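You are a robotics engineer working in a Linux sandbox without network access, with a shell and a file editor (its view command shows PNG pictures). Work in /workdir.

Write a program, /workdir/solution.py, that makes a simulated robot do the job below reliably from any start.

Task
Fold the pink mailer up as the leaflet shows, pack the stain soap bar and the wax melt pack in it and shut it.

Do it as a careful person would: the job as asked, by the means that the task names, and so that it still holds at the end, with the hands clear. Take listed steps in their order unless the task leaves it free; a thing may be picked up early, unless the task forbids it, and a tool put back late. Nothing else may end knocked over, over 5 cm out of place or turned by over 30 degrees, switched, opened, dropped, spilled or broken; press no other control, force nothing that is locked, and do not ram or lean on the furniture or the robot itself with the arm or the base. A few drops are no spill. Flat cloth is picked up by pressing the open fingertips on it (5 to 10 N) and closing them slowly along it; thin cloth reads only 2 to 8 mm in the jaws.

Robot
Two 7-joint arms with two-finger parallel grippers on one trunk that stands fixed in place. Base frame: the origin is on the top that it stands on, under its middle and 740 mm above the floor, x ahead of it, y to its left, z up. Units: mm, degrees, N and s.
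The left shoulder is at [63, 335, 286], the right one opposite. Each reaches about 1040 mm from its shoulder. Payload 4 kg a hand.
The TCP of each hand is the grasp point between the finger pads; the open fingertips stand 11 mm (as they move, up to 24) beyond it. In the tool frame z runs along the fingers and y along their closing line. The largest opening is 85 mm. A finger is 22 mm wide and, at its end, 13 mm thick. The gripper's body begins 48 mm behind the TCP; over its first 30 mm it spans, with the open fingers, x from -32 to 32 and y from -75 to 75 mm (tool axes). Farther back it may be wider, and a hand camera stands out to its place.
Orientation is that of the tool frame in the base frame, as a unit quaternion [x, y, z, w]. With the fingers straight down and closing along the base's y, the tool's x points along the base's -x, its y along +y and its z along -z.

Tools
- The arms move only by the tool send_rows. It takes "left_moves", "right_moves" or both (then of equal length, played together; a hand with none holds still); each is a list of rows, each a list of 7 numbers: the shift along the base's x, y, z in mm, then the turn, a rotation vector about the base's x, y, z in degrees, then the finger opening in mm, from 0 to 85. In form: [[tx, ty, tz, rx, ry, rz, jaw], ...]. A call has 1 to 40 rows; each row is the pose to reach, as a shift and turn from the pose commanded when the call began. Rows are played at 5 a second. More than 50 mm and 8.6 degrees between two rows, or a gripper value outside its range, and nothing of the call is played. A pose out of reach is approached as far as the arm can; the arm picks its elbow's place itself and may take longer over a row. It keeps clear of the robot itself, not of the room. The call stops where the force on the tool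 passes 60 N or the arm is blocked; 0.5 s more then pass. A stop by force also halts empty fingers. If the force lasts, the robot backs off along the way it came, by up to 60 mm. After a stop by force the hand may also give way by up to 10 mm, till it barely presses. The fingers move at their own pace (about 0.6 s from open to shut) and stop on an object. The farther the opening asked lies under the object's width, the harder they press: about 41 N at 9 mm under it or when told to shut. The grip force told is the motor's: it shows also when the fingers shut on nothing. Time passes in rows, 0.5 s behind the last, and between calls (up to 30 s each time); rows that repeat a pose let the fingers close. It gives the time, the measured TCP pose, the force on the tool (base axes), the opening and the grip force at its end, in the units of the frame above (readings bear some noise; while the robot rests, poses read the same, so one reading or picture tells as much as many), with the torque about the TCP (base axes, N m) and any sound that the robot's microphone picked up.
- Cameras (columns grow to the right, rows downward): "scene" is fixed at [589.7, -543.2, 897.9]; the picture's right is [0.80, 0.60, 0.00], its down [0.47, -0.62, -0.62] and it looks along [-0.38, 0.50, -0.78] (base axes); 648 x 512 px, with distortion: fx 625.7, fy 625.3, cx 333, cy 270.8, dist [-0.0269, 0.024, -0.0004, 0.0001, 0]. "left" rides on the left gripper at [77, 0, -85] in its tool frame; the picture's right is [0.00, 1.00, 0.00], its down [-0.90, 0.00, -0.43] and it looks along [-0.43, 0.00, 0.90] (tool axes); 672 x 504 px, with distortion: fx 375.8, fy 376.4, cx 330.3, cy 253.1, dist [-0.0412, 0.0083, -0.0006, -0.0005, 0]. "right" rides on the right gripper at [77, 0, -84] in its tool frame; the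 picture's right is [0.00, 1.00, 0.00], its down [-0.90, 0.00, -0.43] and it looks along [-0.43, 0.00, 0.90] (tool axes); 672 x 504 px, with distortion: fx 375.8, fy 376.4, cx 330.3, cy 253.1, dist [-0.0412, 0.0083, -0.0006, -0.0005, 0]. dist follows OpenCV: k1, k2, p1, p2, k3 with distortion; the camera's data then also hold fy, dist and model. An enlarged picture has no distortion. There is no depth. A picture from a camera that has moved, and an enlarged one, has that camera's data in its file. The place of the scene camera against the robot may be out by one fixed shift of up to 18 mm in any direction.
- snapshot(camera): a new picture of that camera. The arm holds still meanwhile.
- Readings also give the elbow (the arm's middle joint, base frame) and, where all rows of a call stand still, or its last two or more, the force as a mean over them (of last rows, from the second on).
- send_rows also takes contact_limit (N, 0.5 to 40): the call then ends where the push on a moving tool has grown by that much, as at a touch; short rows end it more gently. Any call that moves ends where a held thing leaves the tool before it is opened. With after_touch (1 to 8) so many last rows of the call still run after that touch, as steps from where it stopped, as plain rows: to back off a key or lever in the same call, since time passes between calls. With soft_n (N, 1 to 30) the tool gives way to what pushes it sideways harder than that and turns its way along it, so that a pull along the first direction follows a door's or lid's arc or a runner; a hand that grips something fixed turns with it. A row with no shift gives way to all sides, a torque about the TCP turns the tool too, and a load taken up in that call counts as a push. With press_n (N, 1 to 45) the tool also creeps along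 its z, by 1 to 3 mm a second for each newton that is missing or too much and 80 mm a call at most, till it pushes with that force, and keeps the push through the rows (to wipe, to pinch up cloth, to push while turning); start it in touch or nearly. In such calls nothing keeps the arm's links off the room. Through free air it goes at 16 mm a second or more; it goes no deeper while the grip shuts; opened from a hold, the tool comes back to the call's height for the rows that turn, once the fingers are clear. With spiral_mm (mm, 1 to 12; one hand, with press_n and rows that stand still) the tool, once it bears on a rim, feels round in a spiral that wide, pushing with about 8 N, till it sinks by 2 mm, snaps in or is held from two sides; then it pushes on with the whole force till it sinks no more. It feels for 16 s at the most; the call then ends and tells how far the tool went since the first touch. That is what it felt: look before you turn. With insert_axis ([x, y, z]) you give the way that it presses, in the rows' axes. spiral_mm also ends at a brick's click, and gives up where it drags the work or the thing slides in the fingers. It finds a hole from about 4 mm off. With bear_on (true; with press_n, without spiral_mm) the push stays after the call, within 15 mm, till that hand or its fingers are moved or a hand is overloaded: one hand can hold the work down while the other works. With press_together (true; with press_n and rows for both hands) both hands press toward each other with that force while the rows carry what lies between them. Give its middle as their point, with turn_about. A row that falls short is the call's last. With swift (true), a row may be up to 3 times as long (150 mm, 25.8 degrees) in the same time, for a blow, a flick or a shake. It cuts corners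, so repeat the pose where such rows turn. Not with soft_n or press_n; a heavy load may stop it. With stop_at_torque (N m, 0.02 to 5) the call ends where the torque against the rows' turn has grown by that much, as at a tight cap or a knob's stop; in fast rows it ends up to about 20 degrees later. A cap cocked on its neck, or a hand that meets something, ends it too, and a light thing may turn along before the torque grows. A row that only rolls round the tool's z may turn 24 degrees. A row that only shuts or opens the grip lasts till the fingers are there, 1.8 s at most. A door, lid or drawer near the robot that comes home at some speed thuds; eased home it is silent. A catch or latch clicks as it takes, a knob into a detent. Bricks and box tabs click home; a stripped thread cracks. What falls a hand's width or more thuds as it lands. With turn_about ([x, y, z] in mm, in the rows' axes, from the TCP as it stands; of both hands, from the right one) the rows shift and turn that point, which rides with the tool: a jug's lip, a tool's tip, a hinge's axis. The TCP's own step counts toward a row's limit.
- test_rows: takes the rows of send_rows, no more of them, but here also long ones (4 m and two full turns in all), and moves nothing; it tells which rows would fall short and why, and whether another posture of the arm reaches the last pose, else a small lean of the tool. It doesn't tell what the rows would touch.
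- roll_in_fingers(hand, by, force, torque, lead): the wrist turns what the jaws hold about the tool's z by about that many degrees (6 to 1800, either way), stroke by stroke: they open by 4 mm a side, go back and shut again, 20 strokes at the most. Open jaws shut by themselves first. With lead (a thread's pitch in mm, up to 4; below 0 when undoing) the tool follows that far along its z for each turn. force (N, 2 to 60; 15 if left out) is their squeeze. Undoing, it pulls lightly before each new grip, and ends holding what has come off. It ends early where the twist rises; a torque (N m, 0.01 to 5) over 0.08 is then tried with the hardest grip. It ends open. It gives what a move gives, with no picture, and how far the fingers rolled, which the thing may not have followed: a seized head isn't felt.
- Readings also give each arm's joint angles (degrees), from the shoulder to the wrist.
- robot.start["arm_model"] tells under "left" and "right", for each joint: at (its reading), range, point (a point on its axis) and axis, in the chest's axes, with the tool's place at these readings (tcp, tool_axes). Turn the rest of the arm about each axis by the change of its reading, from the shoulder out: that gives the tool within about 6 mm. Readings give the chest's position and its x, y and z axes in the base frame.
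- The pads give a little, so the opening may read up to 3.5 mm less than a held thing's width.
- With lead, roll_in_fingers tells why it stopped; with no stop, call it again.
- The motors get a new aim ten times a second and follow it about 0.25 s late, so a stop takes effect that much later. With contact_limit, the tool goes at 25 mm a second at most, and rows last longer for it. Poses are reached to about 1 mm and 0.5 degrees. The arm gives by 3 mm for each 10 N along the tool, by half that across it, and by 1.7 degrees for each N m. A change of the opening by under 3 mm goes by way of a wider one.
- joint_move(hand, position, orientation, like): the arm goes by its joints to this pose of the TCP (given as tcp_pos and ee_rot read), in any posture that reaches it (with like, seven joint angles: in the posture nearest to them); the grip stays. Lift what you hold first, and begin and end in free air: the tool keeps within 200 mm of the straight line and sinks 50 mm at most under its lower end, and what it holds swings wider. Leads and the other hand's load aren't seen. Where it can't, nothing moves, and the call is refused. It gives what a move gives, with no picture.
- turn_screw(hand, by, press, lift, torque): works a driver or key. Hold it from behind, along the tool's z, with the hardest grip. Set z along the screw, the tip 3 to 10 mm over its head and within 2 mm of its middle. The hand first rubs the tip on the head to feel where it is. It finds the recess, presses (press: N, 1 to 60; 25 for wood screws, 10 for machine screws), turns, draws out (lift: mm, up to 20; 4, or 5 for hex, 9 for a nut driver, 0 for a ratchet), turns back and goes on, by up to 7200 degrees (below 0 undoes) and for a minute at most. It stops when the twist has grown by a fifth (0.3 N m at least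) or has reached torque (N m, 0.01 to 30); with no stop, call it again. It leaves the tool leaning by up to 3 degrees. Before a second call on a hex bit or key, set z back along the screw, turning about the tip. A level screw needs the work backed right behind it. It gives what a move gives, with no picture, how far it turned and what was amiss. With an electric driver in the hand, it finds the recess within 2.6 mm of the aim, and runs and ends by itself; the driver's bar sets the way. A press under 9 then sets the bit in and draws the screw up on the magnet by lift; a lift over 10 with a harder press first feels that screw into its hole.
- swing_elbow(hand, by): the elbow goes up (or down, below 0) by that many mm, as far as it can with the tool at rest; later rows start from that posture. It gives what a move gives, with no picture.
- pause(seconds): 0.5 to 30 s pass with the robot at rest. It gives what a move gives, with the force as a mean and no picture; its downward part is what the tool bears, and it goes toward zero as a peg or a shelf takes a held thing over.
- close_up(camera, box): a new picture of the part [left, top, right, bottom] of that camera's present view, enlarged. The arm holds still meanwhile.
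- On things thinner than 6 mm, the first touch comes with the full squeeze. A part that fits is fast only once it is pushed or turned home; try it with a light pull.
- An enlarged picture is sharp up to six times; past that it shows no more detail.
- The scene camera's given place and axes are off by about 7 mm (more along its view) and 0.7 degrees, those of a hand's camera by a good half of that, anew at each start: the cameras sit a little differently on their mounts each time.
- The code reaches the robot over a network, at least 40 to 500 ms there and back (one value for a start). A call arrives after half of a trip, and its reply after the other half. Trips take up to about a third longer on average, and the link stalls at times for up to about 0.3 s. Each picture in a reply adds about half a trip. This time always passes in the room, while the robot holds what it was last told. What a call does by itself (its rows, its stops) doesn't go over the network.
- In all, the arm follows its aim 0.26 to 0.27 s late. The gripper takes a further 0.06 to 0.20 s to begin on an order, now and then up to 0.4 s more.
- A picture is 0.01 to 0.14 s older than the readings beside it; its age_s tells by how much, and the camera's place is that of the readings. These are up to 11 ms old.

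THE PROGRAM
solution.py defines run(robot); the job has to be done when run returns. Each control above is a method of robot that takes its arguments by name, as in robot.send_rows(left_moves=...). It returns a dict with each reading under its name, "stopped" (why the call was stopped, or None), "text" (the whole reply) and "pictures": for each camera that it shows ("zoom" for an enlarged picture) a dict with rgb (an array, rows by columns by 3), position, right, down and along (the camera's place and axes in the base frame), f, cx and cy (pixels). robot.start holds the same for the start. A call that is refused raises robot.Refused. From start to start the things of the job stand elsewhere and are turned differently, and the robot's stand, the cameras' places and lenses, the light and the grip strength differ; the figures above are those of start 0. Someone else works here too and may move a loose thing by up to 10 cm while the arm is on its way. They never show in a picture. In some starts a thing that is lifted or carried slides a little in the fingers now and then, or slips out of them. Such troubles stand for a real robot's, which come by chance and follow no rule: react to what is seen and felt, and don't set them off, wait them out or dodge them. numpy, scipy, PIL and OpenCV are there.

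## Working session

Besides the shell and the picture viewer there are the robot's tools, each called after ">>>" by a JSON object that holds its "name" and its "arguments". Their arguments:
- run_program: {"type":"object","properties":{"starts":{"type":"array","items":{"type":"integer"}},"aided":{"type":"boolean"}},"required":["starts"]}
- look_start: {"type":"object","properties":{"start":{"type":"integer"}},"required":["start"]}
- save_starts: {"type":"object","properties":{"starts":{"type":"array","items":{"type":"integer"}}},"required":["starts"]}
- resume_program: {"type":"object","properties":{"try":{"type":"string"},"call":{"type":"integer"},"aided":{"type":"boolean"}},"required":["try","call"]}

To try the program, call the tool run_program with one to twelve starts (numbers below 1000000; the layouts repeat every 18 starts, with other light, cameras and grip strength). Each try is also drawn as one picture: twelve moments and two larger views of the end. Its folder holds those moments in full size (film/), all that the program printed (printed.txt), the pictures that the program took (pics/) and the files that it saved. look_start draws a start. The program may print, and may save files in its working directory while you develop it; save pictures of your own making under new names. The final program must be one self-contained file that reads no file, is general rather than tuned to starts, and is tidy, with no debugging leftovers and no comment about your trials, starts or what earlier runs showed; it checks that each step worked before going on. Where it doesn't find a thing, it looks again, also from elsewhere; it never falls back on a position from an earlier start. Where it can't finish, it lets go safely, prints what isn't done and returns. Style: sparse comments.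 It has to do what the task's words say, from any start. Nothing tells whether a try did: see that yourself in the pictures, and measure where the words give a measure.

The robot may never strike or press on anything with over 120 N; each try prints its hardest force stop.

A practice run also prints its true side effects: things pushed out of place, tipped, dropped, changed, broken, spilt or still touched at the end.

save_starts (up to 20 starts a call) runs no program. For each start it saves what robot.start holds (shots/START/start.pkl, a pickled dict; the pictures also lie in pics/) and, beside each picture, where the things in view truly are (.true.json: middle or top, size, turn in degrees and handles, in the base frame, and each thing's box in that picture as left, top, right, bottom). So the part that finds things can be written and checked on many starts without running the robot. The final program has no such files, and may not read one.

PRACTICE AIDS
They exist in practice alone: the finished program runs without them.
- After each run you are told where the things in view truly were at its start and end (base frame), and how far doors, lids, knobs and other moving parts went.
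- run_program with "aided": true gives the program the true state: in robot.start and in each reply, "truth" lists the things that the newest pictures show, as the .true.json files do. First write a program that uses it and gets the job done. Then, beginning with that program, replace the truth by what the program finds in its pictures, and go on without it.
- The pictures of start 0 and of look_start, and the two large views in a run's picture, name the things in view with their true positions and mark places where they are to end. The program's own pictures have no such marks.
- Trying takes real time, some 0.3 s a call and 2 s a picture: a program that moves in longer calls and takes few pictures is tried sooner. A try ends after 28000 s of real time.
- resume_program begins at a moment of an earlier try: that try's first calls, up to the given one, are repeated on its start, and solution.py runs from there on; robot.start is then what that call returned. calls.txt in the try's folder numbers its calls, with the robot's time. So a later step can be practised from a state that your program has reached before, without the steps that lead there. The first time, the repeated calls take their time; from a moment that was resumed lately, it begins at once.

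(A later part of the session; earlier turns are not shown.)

```bash
cd /workdir; cat > solution.py <<'EOF'
import numpy as np, json
from PIL import Image
def run(robot):
    r = robot.close_up(camera="scene", box=[410,80,640,340])
    Image.fromarray(r["pictures"]["zoom"]["rgb"]).save("z1.png")
    print(r["text"])
    r = robot.close_up(camera="scene", box=[230,160,480,390])
    Image.fromarray(r["pictures"]["zoom"]["rgb"]).save("z2.png")
    print(json.dumps(r["truth"]))
    r = robot.send_rows(left_moves=[[0,0,0,0,0,0,85]])
    print(r["text"]); print(r.keys()); print(r["pictures"].keys())
    print([m for m in dir(robot) if not m.startswith('_')])
EOF
```

```text
(no output)
```

>>> {"name": "run_program", "arguments": {"starts": [14], "aided": true}}

```text
start 14: the program ran to its end; ended at 2 s after 3 calls; force stops 0; side effects: none; picture: runs/003_start14/film.png
truly, at the start (base frame, mm): pink mailer middle [385.0, 150.0, 2.0], turned 6.0 degrees; stain soap bar middle [656.0, 527.0, 10.0], turned 117.0 degrees; pink mailer inside top [385.0, 154.0, 3.0], turned 6.0 degrees; wax melt pack middle [176.0, -29.0, 10.0], turned 12.0 degrees; pink mailer front wall middle [396.0, 61.0, 2.0], turned to 0.0 degrees (shut 90.0, open 0.0); pink mailer left front ear middle [275.0, 48.0, 2.0], turned to -0.0 degrees (shut 90.0, open 0.0); pink mailer right front ear middle [516.0, 75.0, 2.0], turned to -0.0 degrees (shut 90.0, open 0.0); pink mailer left outer wall middle [256.0, 136.0, 2.0], turned to -0.0 degrees (shut 90.0, open 0.0); leaflet middle [302.0, 579.0, 133.0], turned 34.0 degrees; pink mailer left wall top middle [222.0, 132.0, 2.0], turned to 0.0 degrees (shut 90.0, open 0.0); pink mailer right outer wall middle [515.0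, 165.0, 2.0], turned to -0.0 degrees (shut 90.0, open 0.0); pink mailer left inner wall middle [188.0, 128.0, 2.0], turned to 0.0 degrees (shut 90.0, open 0.0); pink mailer back wall middle [375.0, 240.0, 2.0], turned to -0.0 degrees (shut 90.0, open 0.0); pink mailer right wall top middle [549.0, 169.0, 2.0], turned to 0.0 degrees (shut 90.0, open 0.0); pink mailer left back ear middle [255.0, 225.0, 2.0], turned to 0.0 degrees (shut 90.0, open 0.0); pink mailer right inner wall middle [583.0, 173.0, 2.0], turned to 0.0 degrees (shut 90.0, open 0.0)
truly, at the end (base frame, mm): pink mailer middle [385.0, 150.0, 2.0], turned 6.0 degrees; stain soap bar middle [656.0, 527.0, 10.0], turned 117.0 degrees; pink mailer inside top [385.0, 154.0, 3.0], turned 6.0 degrees; wax melt pack middle [176.0, -29.0, 10.0], turned 12.0 degrees; pink mailer front wall middle [396.0, 61.0, 2.0], turned to 0.0 degrees (shut 90.0, open 0.0); pink mailer left front ear middle [275.0, 48.0, 2.0], turned to -0.0 degrees (shut 90.0, open 0.0); pink mailer right front ear middle [516.0, 75.0, 2.0], turned to -0.0 degrees (shut 90.0, open 0.0); pink mailer left outer wall middle [256.0, 136.0, 2.0], turned to -0.0 degrees (shut 90.0, open 0.0); leaflet middle [302.0, 579.0, 133.0], turned 34.0 degrees; pink mailer left wall top middle [222.0, 132.0, 2.0], turned to 0.0 degrees (shut 90.0, open 0.0); pink mailer right outer wall middle [515.0, 165.0, 2.0], turned to -0.0 degrees (shut 90.0, open 0.0); pink mailer left inner wall middle [188.0, 128.0, 2.0], turned to 0.0 degrees (shut 90.0, open 0.0); pink mailer back wall middle [375.0, 240.0, 2.0], turned to -0.0 degrees (shut 90.0, open 0.0); pink mailer right wall top middle [549.0, 169.0, 2.0], turned to 0.0 degrees (shut 90.0, open 0.0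); pink mailer left back ear middle [255.0, 225.0, 2.0], turned to 0.0 degrees (shut 90.0, open 0.0); pink mailer right inner wall middle [583.0, 173.0, 2.0], turned to 0.0 degrees (shut 90.0, open 0.0)
truly, parts that move: pink mailer front wall turns from 90 (shut) to 0 (open) degrees: 0 at the start, 0 to 0 on the way, 0 at the end; pink mailer left front ear turns from 90 (shut) to 0 (open) degrees: -0 at the start, -0 to -0 on the way, -0 at the end; pink mailer right front ear turns from 90 (shut) to 0 (open) degrees: -0 at the start, -0 to -0 on the way, -0 at the end; pink mailer left outer wall turns from 90 (shut) to 0 (open) degrees: -0 at the start, -0 to -0 on the way, -0 at the end; pink mailer left wall top turns from 90 (shut) to 0 (open) degrees: 0 at the start, 0 to 0 on the way, 0 at the end; pink mailer right outer wall turns from 90 (shut) to 0 (open) degrees: -0 at the start, -0 to -0 on the way, -0 at the end; pink mailer left inner wall turns from 90 (shut) to 0 (open) degrees: 0 at the start, 0 to 0 on the way, 0 at the end; pink mailer back wall turns from 90 (shut) to 0 (open) degrees: -0 at the start, -0 to -0 on the way, -0 at the end
, 165.0, 2.0], "moves": "turns", "axis": [0.11, -0.99, 0.0], "pivot": [483.0, 161.0, 2.0], "now": -0.0, "shut_open": [90.0, 0.0]}, {"name": "pink mailer left inner wall", "centre": [188.0, 128.0, 2.0], "handles": [[164.0, 125.0, 2.0]], "moves": "turns", "axis": [-0.11, 0.99, 0.0], "pivot": [218.0, 131.0, 2.0], "now": 0.0, "shut_open": [90.0, 0.0]}, {"name": "pink mailer back wall", "centre": [375.0, 240.0, 2.0], "moves": "turns", "axis": [0.99, 0.11, 0.0], "pivot": [379.0, 209.0, 2.0], "now": -0.0, "shut_open": [90.0, 0.0]}, {"name": "pink mailer right wall top", "centre": [549.0, 169.0, 2.0], "moves": "turns",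 "axis": [0.11, -0.99, 0.0], "pivot": [546.0, 169.0, 2.0], "now": 0.0, "shut_open": [90.0, 0.0]}, {"name": "pink mailer left back ear", "centre": [255.0, 225.0, 2.0], "handles": [[235.0, 219.0, 2.0]], "moves": "turns", "axis": [-0.11, 0.99, 0.0], "pivot": [281.0, 230.0, 2.0], "now": 0.0, "shut_open": [90.0, 0.0]}, {"name": "pink mailer right inner wall", "centre": [583.0, 173.0, 2.0], "handles": [[606.0, 175.0, 2.0]], "moves": "turns", "axis": [0.11, -0.99, 0.0], "pivot": [552.0, 169.0, 2.0], "now": 0.0, "shut_open": [90.0, 0.0]}]
clock: 2.0
left_tcp_pos: [457.1, 555.9, 329.3]
left_ee_rot: [0.0, 1.0, 0.0, 0.0]
left_wrist_force: [0.3, -0.1, 0.1]
left_mean force: [0.01, -0.14, 0.07]
left_wrist_torque: [-0.04, -0.02, 0.02]
left_grip_width: 85.2
left_grasp_force: 0.0
left_joint angles: [-6.0, 22.0, 36.3, 78.4, -12.9, 83.7, -138.4]
left_elbow: [219.8, 353.8, 672.5]
right_tcp_pos: [375.8, 19.9, 238.7]
right_ee_rot: [0.0, 1.0, 0.0, 0.0]
right_wrist_force: [0.4, -0.2, -0.1]
right_mean force: [0.06, 0.22, 0.05]
right_wrist_torque: [0.03, -0.01, 0.02]
right_grip_width: 85.4
right_grasp_force: 0.1
right_joint angles: [47.4, 25.3, -0.6, 86.7, 0.3, 67.9, 132.0]
right_elbow: [188.6, -202.9, 664.8]
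left joints allow a turn about the tool's z of: [360.0, -40.0]
chest position: [-0.0, 0.1, 285.9]
chest axes: [[1.0, 0.0, 0.0], [0.0, 1.0, 0.0], [0.0, 0.0, 1.0]]
dict_keys(['stopped', 'text', 'clock', 'left_tcp_pos', 'left_ee_rot', 'left_wrist_force', 'left_mean force', 'left_wrist_torque', 'left_grip_width', 'left_grasp_force', 'left_joint angles', 'left_elbow', 'right_tcp_pos', 'right_ee_rot', 'right_wrist_force', 'right_mean force', 'right_wrist_torque', 'right_grip_width', 'right_grasp_force', 'right_joint angles', 'right_elbow', "left joints allow a turn about the tool's z of", 'chest position', 'chest axes', 'truth', 'pictures'])
dict_keys([])
['Refused', 'start']
```

```bash
cd /workdir; ls -R runs/003_start14; cat runs/003_start14/calls.txt; head -c 1500 runs/003_start14/printed.txt
```

```text
runs/003_start14:
calls.txt
film
film.png
pics
printed.txt
solution.py
z1.png
z2.png

runs/003_start14/film:
00_0s.png
01_0s.png
02_0s.png
03_0s.png
04_0s.png
05_0s.png
06_2s.png
07_2s.png
08_2s.png
09_2s.png
10_2s.png
11_2s.png

runs/003_start14/pics:
000_left.json
000_left.png
000_right.json
000_right.png
000_scene.json
000_scene.png
001_zoom.json
001_zoom.png
002_zoom.json
002_zoom.png
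1 0.2 s close_up
2 0.7 s close_up
3 2.0 s send_rows
1.96 times; it has an f, cx and cy of its own
[{"name": "pink mailer", "centre": [385.0, 150.0, 2.0], "size": [196.0, 118.0, 3.0], "yaw": 6.0, "tilt": 0, "foot_top_z": [0.0, 3.0]}, {"name": "stain soap bar", "centre": [656.0, 527.0, 10.0], "size": [85.0, 50.0, 19.0], "yaw": 117.0, "tilt": 0, "foot_top_z": [0.0, 19.0]}, {"name": "pink mailer inside", "top": [385.0, 154.0, 3.0], "size": [152.0, 91.0], "yaw": 6.0}, {"name": "wax melt pack", "centre": [176.0, -29.0, 10.0], "size": [90.0, 50.0, 20.0], "yaw": 12.0, "tilt": 0, "foot_top_z": [0.0, 20.0]}, {"name": "pink mailer front wall", "centre": [396.0, 61.0, 2.0], "moves": "turns", "axis": [-0.99, -0.11, 0.0], "pivot": [392.0, 92.0, 2.0], "now": 0.0, "shut_open": [90.0, 0.0]}, {"name": "pink mailer left front ear", "centre": [275.0, 48.0, 2.0], "handles": [[254.0, 50.0, 2.0]], "moves": "turns", "axis": [-0.11, 0.99, 0.0], "pivot": [301.0, 49.0, 2.0], "now": -0.0, "shut_open": [90.0, 0.0]}, {"name": "pink mailer right front ear", "centre": [516.0, 75.0, 2.0], "handles": [[536.0, 82.0, 2.0]], "moves": "turns", "axis": [0.11, -0.99, 0.0], "pivot": [490.0, 70.0, 2.0], "now": -0.0, "shut_open": [90.0, 0.0]}, {"name": "pink mailer left outer wall", "centre": [256.0, 136.0, 2.0], "moves": "turns", "axis": [-0.11, 0.99, 0.0], "pivot": [288.0, 139.0, 2.0], "now": -0.0, "shut_open": [90.0, 0.0]}, {"name": "leaflet", "centre": [302.0, 579.0, 133.0], "size": [420.0, 193.0, 265.0], "yaw": 34.0, "tilt": 0, "foot_top_z": [0.0, 265.0]}, {"name"
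```

View /workdir/runs/003_start14/z1.png

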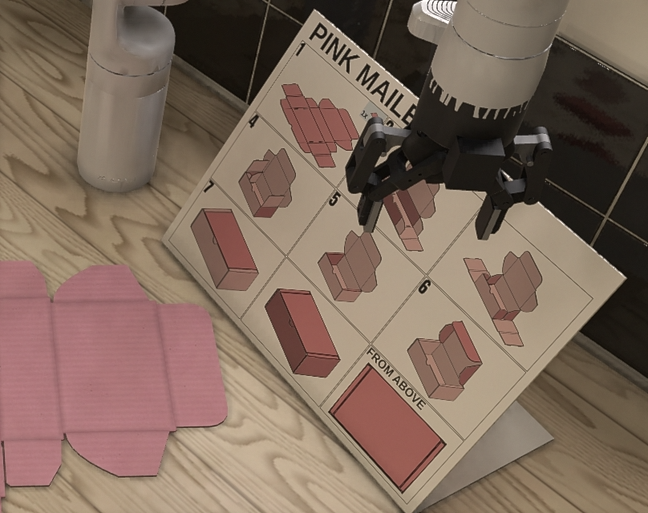

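View /workdir/runs/003_start14/z2.png

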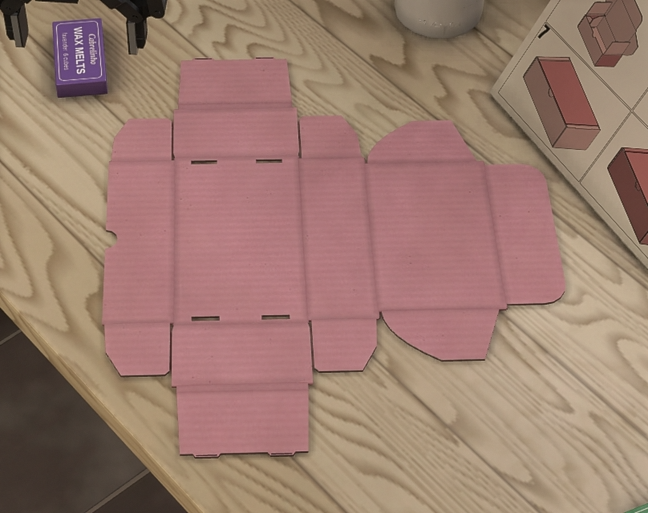

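View /workdir/runs/003_start14/film.png

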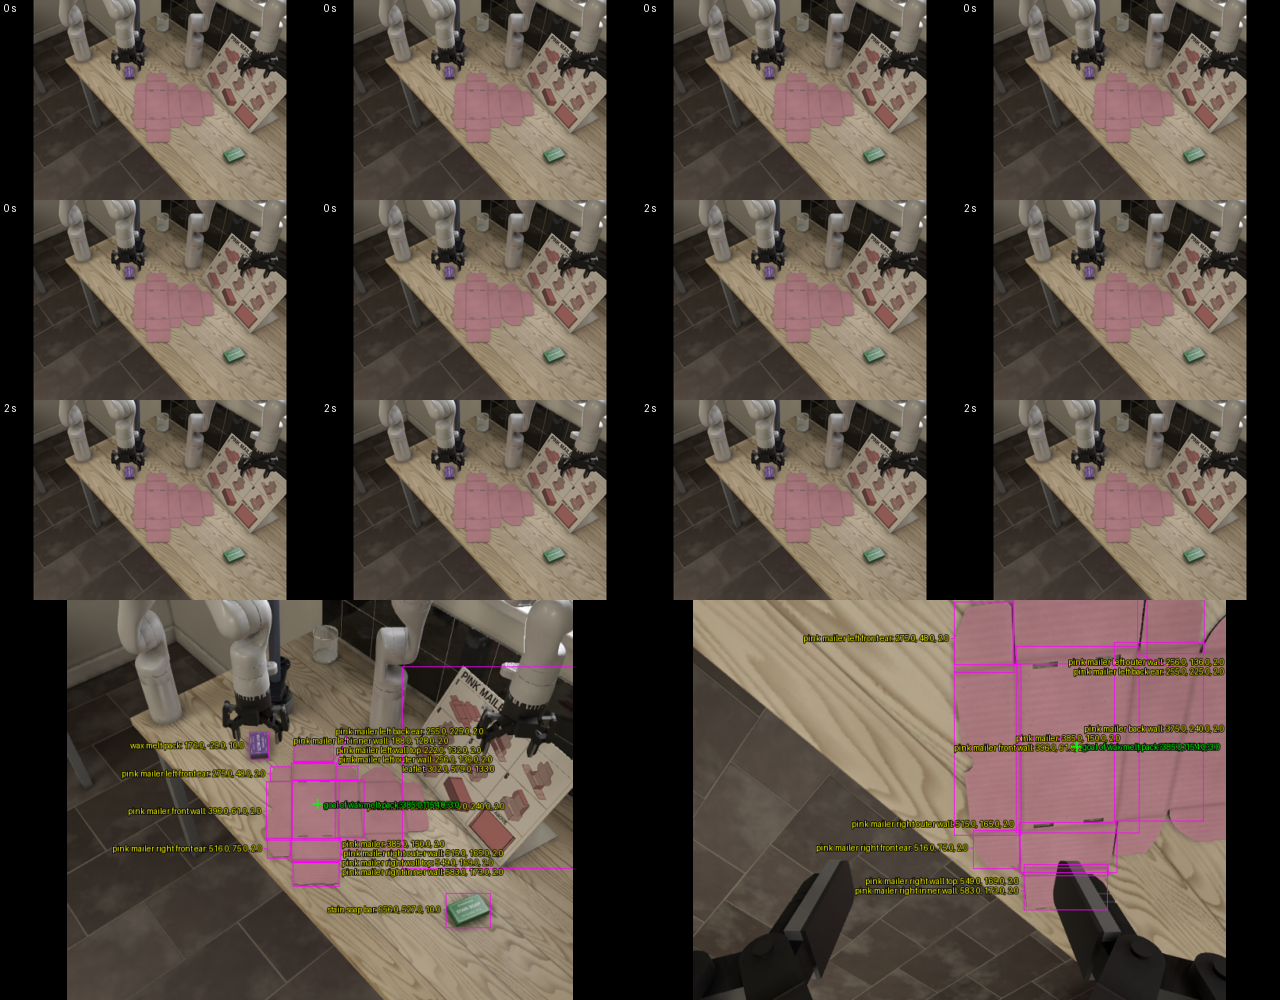

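```bash
cd /workdir; cat > solution.py <<'EOF'
import numpy as np, json
from PIL import Image
def run(robot):
    n=8
    robot.send_rows(left_moves=[[-40*i/n,-75*i/n,-40*i/n,0,-35*i/n,0,85] for i in range(1,n+1)])
    r=robot.snapshot(camera="left")
    Image.fromarray(r["pictures"]["left"]["rgb"]).save("l.png")
    print(json.dumps(r["truth"]))
    robot.send_rows(left_moves=[[-80*i/n,0,0,0,0,0,85] for i in range(1,n+1)])
    r=robot.snapshot(camera="left")
    Image.fromarray(r["pictures"]["left"]["rgb"]).save("l2.png")
    for k,b in enumerate([[60,40,360,265],[310,40,610,265],[60,150,360,375],[310,150,610,375]]):
        r = robot.close_up(camera="left", box=b)
        Image.fromarray(r["pictures"]["zoom"]["rgb"]).save(f"z{k}.png")
EOF
```

```text
(no output)
```

>>> {"name": "run_program", "arguments": {"starts": [1], "aided": true}}

```text
start 1: the program ran to its end; ended at 9 s after 8 calls; force stops 0; side effects: none; picture: runs/004_start1/film.png
truly, at the start (base frame, mm): pink mailer middle [183.0, -58.0, 2.0], turned -138.0 degrees; stain soap bar middle [220.0, -491.0, 10.0], turned 170.0 degrees; pink mailer inside top [185.0, -61.0, 3.0], turned -138.0 degrees; wax melt pack middle [11.0, 214.0, 10.0], turned -128.0 degrees; leaflet middle [537.0, -120.0, 133.0], turned -95.0 degrees; pink mailer tuck flap middle [359.0, -256.0, 2.0], turned to -0.0 degrees (shut 90.0, open 0.0); pink mailer left back ear middle [333.0, -44.0, 2.0], turned to 0.0 degrees (shut 90.0, open 0.0); pink mailer left lid wing middle [385.0, -119.0, 2.0], turned to 0.0 degrees (shut 90.0, open 0.0); pink mailer left wall top middle [306.0, 52.0, 2.0], turned to 0.0 degrees (shut 90.0, open 0.0); pink mailer left outer wall middle [280.0, 29.0,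 2.0], turned to -0.0 degrees (shut 90.0, open 0.0); pink mailer left inner wall middle [332.0, 75.0, 2.0], turned to 0.0 degrees (shut 90.0, open 0.0); pink mailer back wall middle [243.0, -126.0, 2.0], turned to -0.0 degrees (shut 90.0, open 0.0); pink mailer lid middle [302.0, -192.0, 2.0], turned to -0.0 degrees (shut 90.0, open 0.0); pink mailer right lid wing middle [220.0, -266.0, 2.0], turned to 0.0 degrees (shut 90.0, open 0.0); pink mailer left front ear middle [214.0, 89.0, 2.0], turned to -0.0 degrees (shut 90.0, open 0.0); pink mailer front wall middle [123.0, 10.0, 2.0], turned to 0.0 degrees (shut 90.0, open 0.0)
truly, at the end (base frame, mm): pink mailer middle [183.0, -58.0, 2.0], turned -138.0 degrees; stain soap bar middle [220.0, -491.0, 10.0], turned 170.0 degrees; pink mailer inside top [185.0, -61.0, 3.0], turned -138.0 degrees; wax melt pack middle [11.0, 214.0, 10.0], turned -128.0 degrees; pink mailer back wall middle [243.0, -126.0, 2.0], turned to -0.0 degrees (shut 90.0, open 0.0); pink mailer lid middle [302.0, -192.0, 2.0], turned to -0.0 degrees (shut 90.0, open 0.0); pink mailer left back ear middle [333.0, -44.0, 2.0], turned to 0.0 degrees (shut 90.0, open 0.0); pink mailer left lid wing middle [385.0, -119.0, 2.0], turned to 0.0 degrees (shut 90.0, open 0.0); pink mailer right back ear middle [151.0, -205.0, 2.0], turned to 0.0 degrees (shut 90.0, open 0.0); pink mailer left outer wall middle [280.0, 29.0, 2.0], turned to -0.0 degrees (shut 90.0, open 0.0); pink mailer right lid wing middle [220.0, -266.0, 2.0], turned to 0.0 degrees (shut 90.0, open 0.0); pink mailer tuck flap middle [359.0, -256.0, 2.0], turned to -0.0 degrees (shut 90.0, open 0.0); pink mailer left wall top middle [306.0, 52.0, 2.0], turned to 0.0 degrees (shut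 90.0, open 0.0); pink mailer right outer wall middle [86.0, -144.0, 2.0], turned to -0.0 degrees (shut 90.0, open 0.0); pink mailer front wall middle [123.0, 10.0, 2.0], turned to 0.0 degrees (shut 90.0, open 0.0); leaflet middle [537.0, -120.0, 133.0], turned -95.0 degrees
truly, parts that move: pink mailer tuck flap turns from 90 (shut) to 0 (open) degrees: -0 at the start, -0 to -0 on the way, -0 at the end; pink mailer left back ear turns from 90 (shut) to 0 (open) degrees: 0 at the start, 0 to 0 on the way, 0 at the end; pink mailer left lid wing turns from 90 (shut) to 0 (open) degrees: 0 at the start, 0 to 0 on the way, 0 at the end; pink mailer left wall top turns from 90 (shut) to 0 (open) degrees: 0 at the start, 0 to 0 on the way, 0 at the end; pink mailer left outer wall turns from 90 (shut) to 0 (open) degrees: -0 at the start, -0 to -0 on the way, -0 at the end; pink mailer left inner wall turns from 90 (shut) to 0 (open) degrees: 0 at the start, 0 to 0 on the way, 0 at the end; pink mailer back wall turns from 90 (shut) to 0 (open) degrees: -0 at the start, -0 to -0 on the way, -0 at the end; pink mailer lid turns from 90 (shut) to 0 (open) degrees: -0 at the start, -0 to -0 on the way, -0 at the end
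214.0, 10.0], "size": [90.0, 50.0, 20.0], "yaw": -128.0, "tilt": 0, "foot_top_z": [0.0, 20.0]}, {"name": "leaflet", "centre": [537.0, -120.0, 133.0], "size": [420.0, 193.0, 265.0], "yaw": -95.0, "tilt": 0, "foot_top_z": [0.0, 265.0]}, {"name": "pink mailer left lid wing", "centre": [385.0, -119.0, 2.0], "handles": [[410.0, -113.0, 2.0]], "moves": "turns", "axis": [0.66, -0.75, 0.0], "pivot": [366.0, -133.0, 2.0], "now": 0.0, "shut_open": [90.0, 0.0]}, {"name": "pink mailer left back ear", "centre": [333.0, -44.0, 2.0], "handles": [[345.0, -27.0, 2.0]], "moves": "turns", "axis": [0.66, -0.75, 0.0], "pivot": [314.0, -63.0, 2.0], "now": 0.0, "shut_open": [90.0, 0.0]}, {"name": "pink mailer lid", "centre": [302.0, -192.0, 2.0], "moves": "turns", "axis": [-0.75, -0.66, 0.0], "pivot": [264.0, -149.0, 2.0], "now": -0.0, "shut_open": [90.0, 0.0]}, {"name": "pink mailer back wall", "centre": [243.0, -126.0, 2.0], "moves": "turns", "axis": [-0.75, -0.66, 0.0], "pivot": [222.0, -102.0, 2.0], "now": -0.0, "shut_open": [90.0, 0.0]}, {"name": "pink mailer tuck flap", "centre": [359.0, -256.0, 2.0], "handles": [[372.0, -271.0, 2.0]], "moves": "turns", "axis": [-0.75, -0.66, 0.0], "pivot": [340.0, -235.0, 2.0], "now": -0.0, "shut_open": [90.0, 0.0]}, {"name": "pink mailer left outer wall", "centre": [280.0, 29.0, 2.0], "moves": "turns", "axis": [0.66, -0.75, 0.0], "pivot": [256.0, 8.0, 2.0], "now": -0.0, "shut_open": [90.0, 0.0]}, {"name": "pink mailer left wall top", "centre": [306.0, 52.0, 2.0], "moves": "turns", "axis": [0.66, -0.75, 0.0], "pivot": [303.0, 49.0, 2.0], "now": 0.0, "shut_open": [90.0, 0.0]}, {"name": "pink mailer left inner wall", "centre": [332.0, 75.0, 2.0], "handles": [[349.0, 90.0, 2.0]], "moves": "turns", "axis": [0.66, -0.75, 0.0], "pivot": [308.0, 54.0, 2.0], "now":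 0.0, "shut_open": [90.0, 0.0]}, {"name": "pink mailer right lid wing", "centre": [220.0, -266.0, 2.0], "handles": [[211.0, -290.0, 2.0]], "moves": "turns", "axis": [-0.66, 0.75, 0.0], "pivot": [236.0, -248.0, 2.0], "now": 0.0, "shut_open": [90.0, 0.0]}, {"name": "pink mailer right back ear", "centre": [151.0, -205.0, 2.0], "handles": [[133.0, -216.0, 2.0]], "moves": "turns", "axis": [-0.66, 0.75, 0.0], "pivot": [172.0, -189.0, 2.0], "now": 0.0, "shut_open": [90.0, 0.0]}, {"name": "pink mailer left front ear", "centre": [214.0, 89.0, 2.0], "handles": [[232.0, 100.0, 2.0]], "moves": "turns", "axis": [0.66, -0.75, 0.0], "pivot": [193.0, 74.0, 2.0], "now": -0.0, "shut_open": [90.0, 0.0]}]
```

View /workdir/runs/004_start1/l2.png

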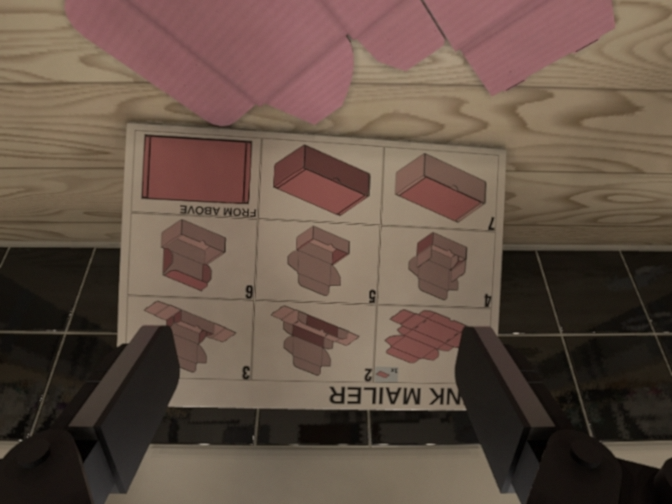

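```bash
cd /workdir/runs/004_start1; python3 -c "
from PIL import Image
W=Image.new('RGB',(672*2,504*2))
for i in range(4): W.paste(Image.open(f'z{i}.png'),((i%2)*672,(i//2)*504))
W.save('/workdir/pics/lf.png')"
```

```text
(no output)
```

View /workdir/pics/lf.png

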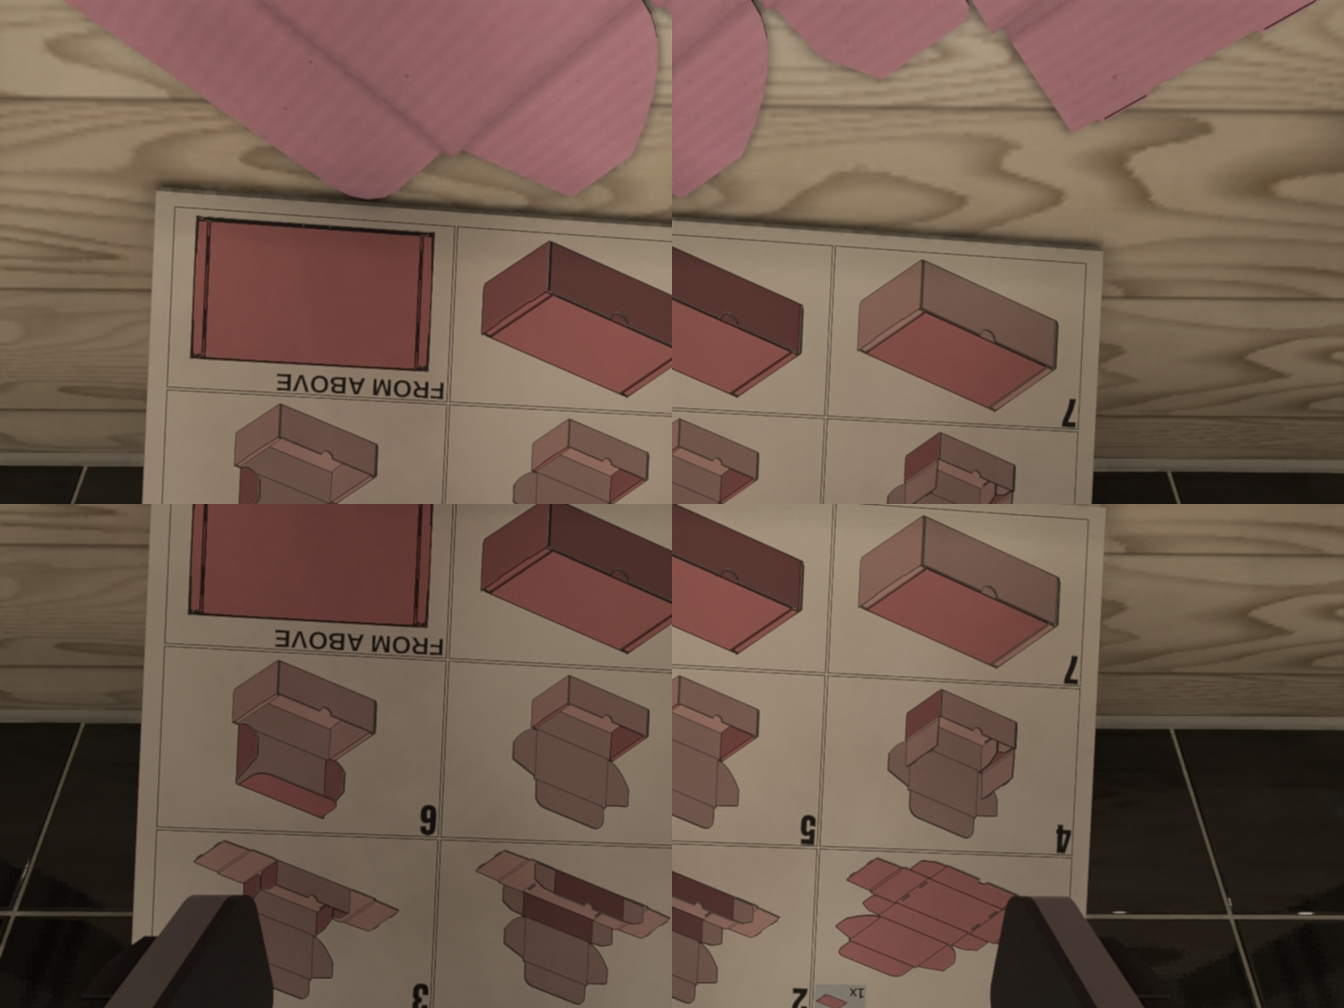

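```bash
cd /workdir; pip list 2>/dev/null | head -40; which gcc g++ cc; mkdir -p dev; cat > dev/base.py <<'EOF'
import numpy as np, json, pickle, cv2
from PIL import Image
from scipy.spatial.transform import Rotation as Rot

SIDES = ("left", "right")
def unit(v):
    v = np.asarray(v, float); return v / np.linalg.norm(v)
def rotz(a): return Rot.from_euler("z", a, degrees=True).as_matrix()
def rot(axis, a): return Rot.from_rotvec(unit(axis) * a, degrees=True).as_matrix()
def frame(z, x):
    z = unit(z); x = np.asarray(x, float); x = unit(x - z * (x @ z))
    return np.column_stack([x, np.cross(z, x), z])

class Rig:
    def __init__(s, robot):
        s.robot = robot; s.r = robot.start; s.cmd = {}; s.jaw = {}
        s.log = open("log.txt", "w"); s.n = 0; s.calls = 0
        for h in SIDES:
            s.sync(h); s.jaw[h] = min(85.0, max(0, s.r[h + "_grip_width"]))
            if s.jaw[h] < 2: s.jaw[h] = 0
        s.truth = robot.start.get("truth")
    def say(s, *a):
        print(*a, file=s.log); s.log.flush()
    def pose(s, h):
        return np.array(s.r[h + "_tcp_pos"], float), Rot.from_quat(s.r[h + "_ee_rot"]).as_matrix()
    def sync(s, h): s.cmd[h] = s.pose(h)
    def call(s, name, **kw):
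        r = getattr(s.robot, name)(**kw); s.calls += 1
        if "left_tcp_pos" in r: s.r = r
        if "truth" in r: s.truth = r["truth"]
        return r
    def go(s, step=25.0, turn=6.0, hold=0, **kw):
        paths = {h: kw.pop(h) for h in SIDES if h in kw}
        n = max(len(p) for p in paths.values())
        rows = {h: [] for h in paths}
        cur = {h: (*s.cmd[h], s.jaw[h]) for h in paths}
        for i in range(n):
            nxt = {}
            for h, p in paths.items():
                w = p[min(i, len(p) - 1)]
                nxt[h] = (np.array(w[0], float), w[1], w[2] if len(w) > 2 else cur[h][2])
            rv = {h: Rot.from_matrix(nxt[h][1] @ cur[h][1].T).as_rotvec(degrees=True) for h in paths}
            k = int(max(1, *[np.ceil(max(np.linalg.norm(nxt[h][0] - cur[h][0]) / step, np.linalg.norm(rv[h]) / turn) - 1e-6) for h in paths]))
            for j in range(1, k + 1):
                for h in paths:
                    rows[h].append((cur[h][0] + (nxt[h][0] - cur[h][0]) * j / k, Rot.from_rotvec(rv[h] * j / k, degrees=True).as_matrix() @ cur[h][1], nxt[h][2]))
            cur = nxt
        for h in paths: rows[h] += [rows[h][-1]] * hold
        total = len(next(iter(rows.values())))
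        for a in range(0, total, 40):
            args = {}
            for h in paths:
                p0, R0 = s.cmd[h]
                args[h + "_moves"] = [[*map(float, p - p0), *map(float, Rot.from_matrix(R @ R0.T).as_rotvec(degrees=True)), float(j)] for p, R, j in rows[h][a:a + 40]]
            r = s.call("send_rows", **args, **kw)
            for h in paths:
                p, R, j = rows[h][min(a + 40, total) - 1]
                s.cmd[h] = (p, R); s.jaw[h] = j
                err = s.pose(h)[0] - p
                s.say(f"#{s.calls} t={r['clock']} {h} at {r[h+'_tcp_pos']} err {err.round(1)} F {r[h+'_wrist_force']} T {r[h+'_wrist_torque']} w {r[h+'_grip_width']} q {r[h+'_joint angles']}")
            extra = [l for l in r["text"].split("\n") if not l.startswith(("left_", "right_", "clock", "chest")) and "joints allow" not in l]
            if extra: s.say("   ", extra)
            if r["stopped"] or "press_n" in kw:
                for h in paths: s.sync(h)
            if r["stopped"]:
                s.say("    STOP", r["stopped"]); break
        return r
    def snap(s, cam, name=None, box=None):
        r = s.call("snapshot", camera=cam) if box is None else s.call("close_up", camera=cam, box=[int(b) for b in box])
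        pic = r["pictures"][cam if box is None else "zoom"]
        if name:
            pickle.dump({"pic": pic, "truth": r.get("truth"), "r": {k: v for k, v in s.r.items() if k != "pictures"}}, open(name + ".pkl", "wb"))
            Image.fromarray(pic["rgb"]).save(name + ".png")
        return pic
    def angles(s):
        return {t["name"].replace("pink mailer ", ""): t["now"] for t in s.truth if "now" in t and abs(t["now"]) > 0.5}
    def box(s):
        t = [t for t in s.truth if t["name"] == "pink mailer"][0]
        return np.array([*t["centre"][:2], 0.0]), t["yaw"]

def project(pic, P):
    d = np.asarray(P, float) - pic["position"]
    z = d @ pic["along"]; x = d @ pic["right"] / z; y = d @ pic["down"] / z
    k = pic.get("dist")
    if k is not None:
        r2 = x * x + y * y; g = 1 + k[0] * r2 + k[1] * r2 * r2 + k[4] * r2 ** 3
        x, y = x * g + 2 * k[2] * x * y + k[3] * (r2 + 2 * x * x), y * g + k[2] * (r2 + 2 * y * y) + 2 * k[3] * x * y
    return np.stack([pic["f"] * x + pic["cx"], pic.get("fy", pic["f"]) * y + pic["cy"]], -1)
EOF
cat > mk.sh <<'EOF'
#!/bin/bash
cd /workdir; cat dev/base.py "$@" > solution.py; python3 -m py_compile solution.py
EOF
chmod +x mk.sh
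cat > dev/e1.py <<'EOF'
def run(robot):
    g = Rig(robot)
    c, yaw = g.box()
    B = rotz(yaw)
    D = frame([0,0,-1],[-1,0,0])
    Rv = rot([0,1,0],25.4) @ D
    def view(h, u, v, z, name):
        cam = c + B @ np.array([u, v, z])
        p = cam - Rv @ np.array([77,0,-85.])
        g.go(**{h:[(p,Rv,85)]}, step=45, turn=8)
        g.snap(h, name)
    view("right", 0, 80, 420, "v0")
    view("right", -120, 0, 230, "v1")
    view("right", 0, 0, 230, "v2")
    view("right", 120, 0, 230, "v3")
    view("right", 60, 170, 230, "v4")
    view("right", -60, 170, 230, "v5")
    # look at the left gripper
    g.go(right=[([500,-150,300],D,85)], step=45)
    g.go(left=[([600,200,200],D,0)], step=45)
    cam = np.array([1273.3,248.5,1109.2])
    pic = g.snap("scene")
    q = project(pic,[600,200,280])
    g.snap("scene","g1",[q[0]-110,q[1]-110,q[0]+110,q[1]+70])
    # right camera level with the left gripper
    Rh = frame([0,np.cos(np.radians(25.4)),np.sin(np.radians(25.4))],[0,0,1])
    Rh = frame([0,np.cos(np.radians(25.4)),-np.sin(np.radians(25.4))],[0,0,-1])
    p = np.array([600,-120,280]) - Rh @ np.array([77,0,-85.])
    g.go(right=[(p,Rh,85)], step=45)
    g.snap("right","g2")
    g.go(left=[([600,200,200],rotz(90)@D,0)], step=45)
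    g.snap("right","g3")
    g.go(left=[([600,200,200],rotz(90)@D,85)], hold=4)
    g.snap("right","g4")
EOF
./mk.sh dev/e1.py
```

```text
which: no gcc in (/usr/local/sbin:/usr/local/bin:/usr/sbin:/usr/bin:/sbin:/bin)
which: no g++ in (/usr/local/sbin:/usr/local/bin:/usr/sbin:/usr/bin:/sbin:/bin)
which: no cc in (/usr/local/sbin:/usr/local/bin:/usr/sbin:/usr/bin:/sbin:/bin)
```

>>> {"name": "run_program", "arguments": {"starts": [14], "aided": true}}

```text
start 14: the program ran to its end; ended at 36 s after 22 calls; force stops 0; side effects: none; picture: runs/005_start14/film.png
truly, at the start (base frame, mm): pink mailer middle [385.0, 150.0, 2.0], turned 6.0 degrees; stain soap bar middle [656.0, 527.0, 10.0], turned 117.0 degrees; pink mailer inside top [385.0, 154.0, 3.0], turned 6.0 degrees; wax melt pack middle [176.0, -29.0, 10.0], turned 12.0 degrees; pink mailer front wall middle [396.0, 61.0, 2.0], turned to 0.0 degrees (shut 90.0, open 0.0); pink mailer left front ear middle [275.0, 48.0, 2.0], turned to -0.0 degrees (shut 90.0, open 0.0); pink mailer right front ear middle [516.0, 75.0, 2.0], turned to -0.0 degrees (shut 90.0, open 0.0); pink mailer left outer wall middle [256.0, 136.0, 2.0], turned to -0.0 degrees (shut 90.0, open 0.0); leaflet middle [302.0, 579.0, 133.0], turned 34.0 degrees; pink mailer left wall top middle [222.0, 132.0, 2.0], turned to 0.0 degrees (shut 90.0, open 0.0); pink mailer right outer wall middle [515.0, 165.0, 2.0], turned to -0.0 degrees (shut 90.0, open 0.0); pink mailer left inner wall middle [188.0, 128.0, 2.0], turned to 0.0 degrees (shut 90.0, open 0.0); pink mailer back wall middle [375.0, 240.0, 2.0], turned to -0.0 degrees (shut 90.0, open 0.0); pink mailer right wall top middle [549.0, 169.0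, 2.0], turned to 0.0 degrees (shut 90.0, open 0.0); pink mailer left back ear middle [255.0, 225.0, 2.0], turned to 0.0 degrees (shut 90.0, open 0.0); pink mailer right inner wall middle [583.0, 173.0, 2.0], turned to 0.0 degrees (shut 90.0, open 0.0)
truly, at the end (base frame, mm): pink mailer middle [385.0, 150.0, 2.0], turned 6.0 degrees; stain soap bar middle [656.0, 527.0, 10.0], turned 117.0 degrees; pink mailer inside top [385.0, 154.0, 3.0], turned 6.0 degrees; wax melt pack middle [176.0, -29.0, 10.0], turned 12.0 degrees; pink mailer right inner wall middle [583.0, 173.0, 2.0], turned to 0.0 degrees (shut 90.0, open 0.0); pink mailer right wall top middle [549.0, 169.0, 2.0], turned to 0.0 degrees (shut 90.0, open 0.0); pink mailer right outer wall middle [515.0, 165.0, 2.0], turned to -0.0 degrees (shut 90.0, open 0.0); pink mailer right back ear middle [496.0, 253.0, 2.0], turned to 0.0 degrees (shut 90.0, open 0.0); pink mailer right front ear middle [516.0, 75.0, 2.0], turned to -0.0 degrees (shut 90.0, open 0.0); pink mailer right lid wing middle [475.0, 342.0, 2.0], turned to 0.0 degrees (shut 90.0, open 0.0); pink mailer back wall middle [375.0, 240.0, 2.0], turned to -0.0 degrees (shut 90.0, open 0.0); pink mailer front wall middle [396.0, 61.0, 2.0], turned to 0.0 degrees (shut 90.0, open 0.0); pink mailer lid middle [365.0, 329.0, 2.0], turned to -0.0 degrees (shut 90.0, open 0.0); pink mailer tuck flap middle [356.0, 413.0, 2.0], turned to -0.0 degrees (shut 90.0, open 0.0); pink mailer left back ear middle [255.0, 225.0, 2.0], turned to 0.0 degrees (shut 90.0, open 0.0); pink mailer left outer wall middle [256.0, 136.0, 2.0], turned to -0.0 degrees (shut 90.0, open 0.0)
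truly, parts that move: pink mailer front wall turns from 90 (shut) to 0 (open) degrees: 0 at the start, 0 to 0 on the way, 0 at the end; pink mailer left front ear turns from 90 (shut) to 0 (open) degrees: -0 at the start, -0 to -0 on the way, -0 at the end; pink mailer right front ear turns from 90 (shut) to 0 (open) degrees: -0 at the start, -0 to -0 on the way, -0 at the end; pink mailer left outer wall turns from 90 (shut) to 0 (open) degrees: -0 at the start, -0 to -0 on the way, -0 at the end; pink mailer left wall top turns from 90 (shut) to 0 (open) degrees: 0 at the start, 0 to 0 on the way, 0 at the end; pink mailer right outer wall turns from 90 (shut) to 0 (open) degrees: -0 at the start, -0 to -0 on the way, -0 at the end; pink mailer left inner wall turns from 90 (shut) to 0 (open) degrees: 0 at the start, 0 to 0 on the way, 0 at the end; pink mailer back wall turns from 90 (shut) to 0 (open) degrees: -0 at the start, -0 to -0 on the way, -0 at the end
```

```bash
cd /workdir; cat runs/005*/log.txt
```

```text
#1 t=2.6 right at [398.1, 174.8, 290.0] err [-11.6 -54.8 -20.2] F [0.2, 0.6, -0.3] T [0.03, 0.01, 0.02] w 85.4 q [47.1, 60.4, -15.1, 14.0, -3.1, 116.7, 123.0]
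    ['right hand out of reach, approached as far as the arm can: row 4 (row 4: joint 6 at its end (1 is at the shoulder); short by 13.0 mm and 1.0 degrees)']
#3 t=5.6 right at [289.7, 83.7, 101.0] err [ -9.1 -53.8 -19.2] F [0.1, -0.5, -0.1] T [0.02, -0.02, 0.02] w 85.4 q [37.5, 45.5, -23.7, 86.3, 1.1, 61.3, 123.1]
#5 t=7.6 right at [408.1, 97.3, 101.7] err [-10.  -52.7 -18.5] F [-0.5, 0.1, -1.0] T [-0.01, 0.02, 0.0] w 85.4 q [34.1, 55.7, -21.1, 62.5, 3.0, 76.6, 130.6]
#7 t=9.9 right at [528.3, 109.0, 102.5] err [ -9.1 -53.5 -17.7] F [-0.2, 0.0, -0.3] T [-0.01, 0.05, 0.04] w 85.4 q [35.0, 74.5, -19.0, 17.6, 5.4, 102.9, 137.9]
#9 t=11.9 right at [505.5, 153.8, 101.4] err [  45.5 -171.5  -18.8] F [0.9, 0.2, -0.1] T [0.0, -0.01, 0.02] w 85.4 q [41.3, 81.4, -18.5, 1.1, 5.0, 111.0, 134.9]
    ['right hand out of reach, approached as far as the arm can: row 2 (row 2: joint 4 at its end (1 is at the shoulder); short by 24.0 mm and 0.0 degrees)']
#11 t=14.9 right at [385.7, 141.9, 101.9] err [  45.  -170.9  -18.3] F [-0.1, 0.7, 0.4] T [0.02, -0.05, 0.01] w 85.4 q [41.2, 56.7, -15.8, 58.3, -1.6, 77.7, 129.1]
#13 t=19.5 right at [545.1, -323.2, 283.5] err [  45.1 -173.2  -16.5] F [-0.3, -0.1, 0.3] T [0.01, -0.01, 0.02] w 85.4 q [-7.7, 21.3, -11.8, 85.4, 4.6, 67.2, 175.6]
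#14 t=22.9 left at [600.4, 201.8, 201.9] err [0.4 1.8 1.9] F [0.0, 0.0, 0.3] T [-0.01, 0.01, -0.02] w 0.1 q [34.5, 42.2, 41.5, 72.5, -27.3, 75.3, -173.5]
#17 t=28.6 right at [607.6, -235.5, 290.1] err [   7.6 -225.3  -23. ] F [-0.5, 0.2, -0.3] T [-0.07, -0.01, 0.02] w 85.4 q [-26.3, 101.5, -157.9, 90.5, 94.0, 108.9, 175.2]
    ['right hand out of reach, approached as far as the arm can: row 12 (row 12: joint 7 at its end (1 is at the shoulder); short by 8.0 mm and 5.0 degrees)']
#19 t=32.3 left at [599.4, 200.6, 200.0] err [-0.6  0.6  0. ] F [0.1, 0.7, -0.4] T [-0.05, 0.01, 0.03] w 0.1 q [45.2, 77.4, 114.9, 73.6, -83.9, 117.0, -175.4]
    ['left hand out of reach, approached as far as the arm can: row 6 (row 6: joint 6, 7 at its end (1 is at the shoulder); short by 1.0 mm and 8.0 degrees)']
#21 t=35.3 left at [598.0, 200.8, 199.7] err [-2.   0.8 -0.3] F [0.0, -0.4, 0.0] T [-0.01, 0.03, 0.02] w 84.9 q [45.3, 77.4, 114.9, 73.9, -83.7, 117.0, -175.3]
```

```bash
cd /workdir/runs/005_start14; python3 -c "
from PIL import Image
W=Image.new('RGB',(672*2,512*2))
for i in range(4): W.paste(Image.open(f'g{i+1}.png'),((i%2)*672,(i//2)*512))
W.save('/workdir/pics/g.png')"
cd /workdir; cat > dev/rect.py <<'EOF'
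exec(open('/workdir/dev/base.py').read())
def rect(pic, c, yaw, u0=-240,u1=240,v0=-135,v1=310, s=2.5, z=3):
    u=np.arange(u0,u1,1/s); v=np.arange(v1,v0,-1/s)
    U,V=np.meshgrid(u,v)
    P=np.stack([U,V,0*U+z],-1)@rotz(yaw).T+c
    q=project(pic,P).astype(np.float32)
    im=cv2.remap(pic['rgb'],q[...,0],q[...,1],cv2.INTER_CUBIC)
    return im
if __name__=="__main__":
    d=pickle.load(open('/workdir/runs/005_start14/v0.pkl','rb'))
    im=rect(d['pic'],np.array([385.3,150.2,0]),6.4,s=3)
    for u in range(-200,240,50):
        cv2.line(im,(int((u+240)*3),0),(int((u+240)*3),12),(0,255,255),1); cv2.putText(im,str(u),(int((u+240)*3)+2,24),0,0.5,(0,0,0),1)
    for v in range(-100,310,50):
        cv2.line(im,(0,int((310-v)*3)),(12,int((310-v)*3)),(0,255,255),1); cv2.putText(im,str(v),(14,int((310-v)*3)),0,0.5,(0,255,255),1)
    Image.fromarray(im).save('/workdir/pics/rect.png')
EOF
python3 dev/rect.py
```

```text
(no output)
```

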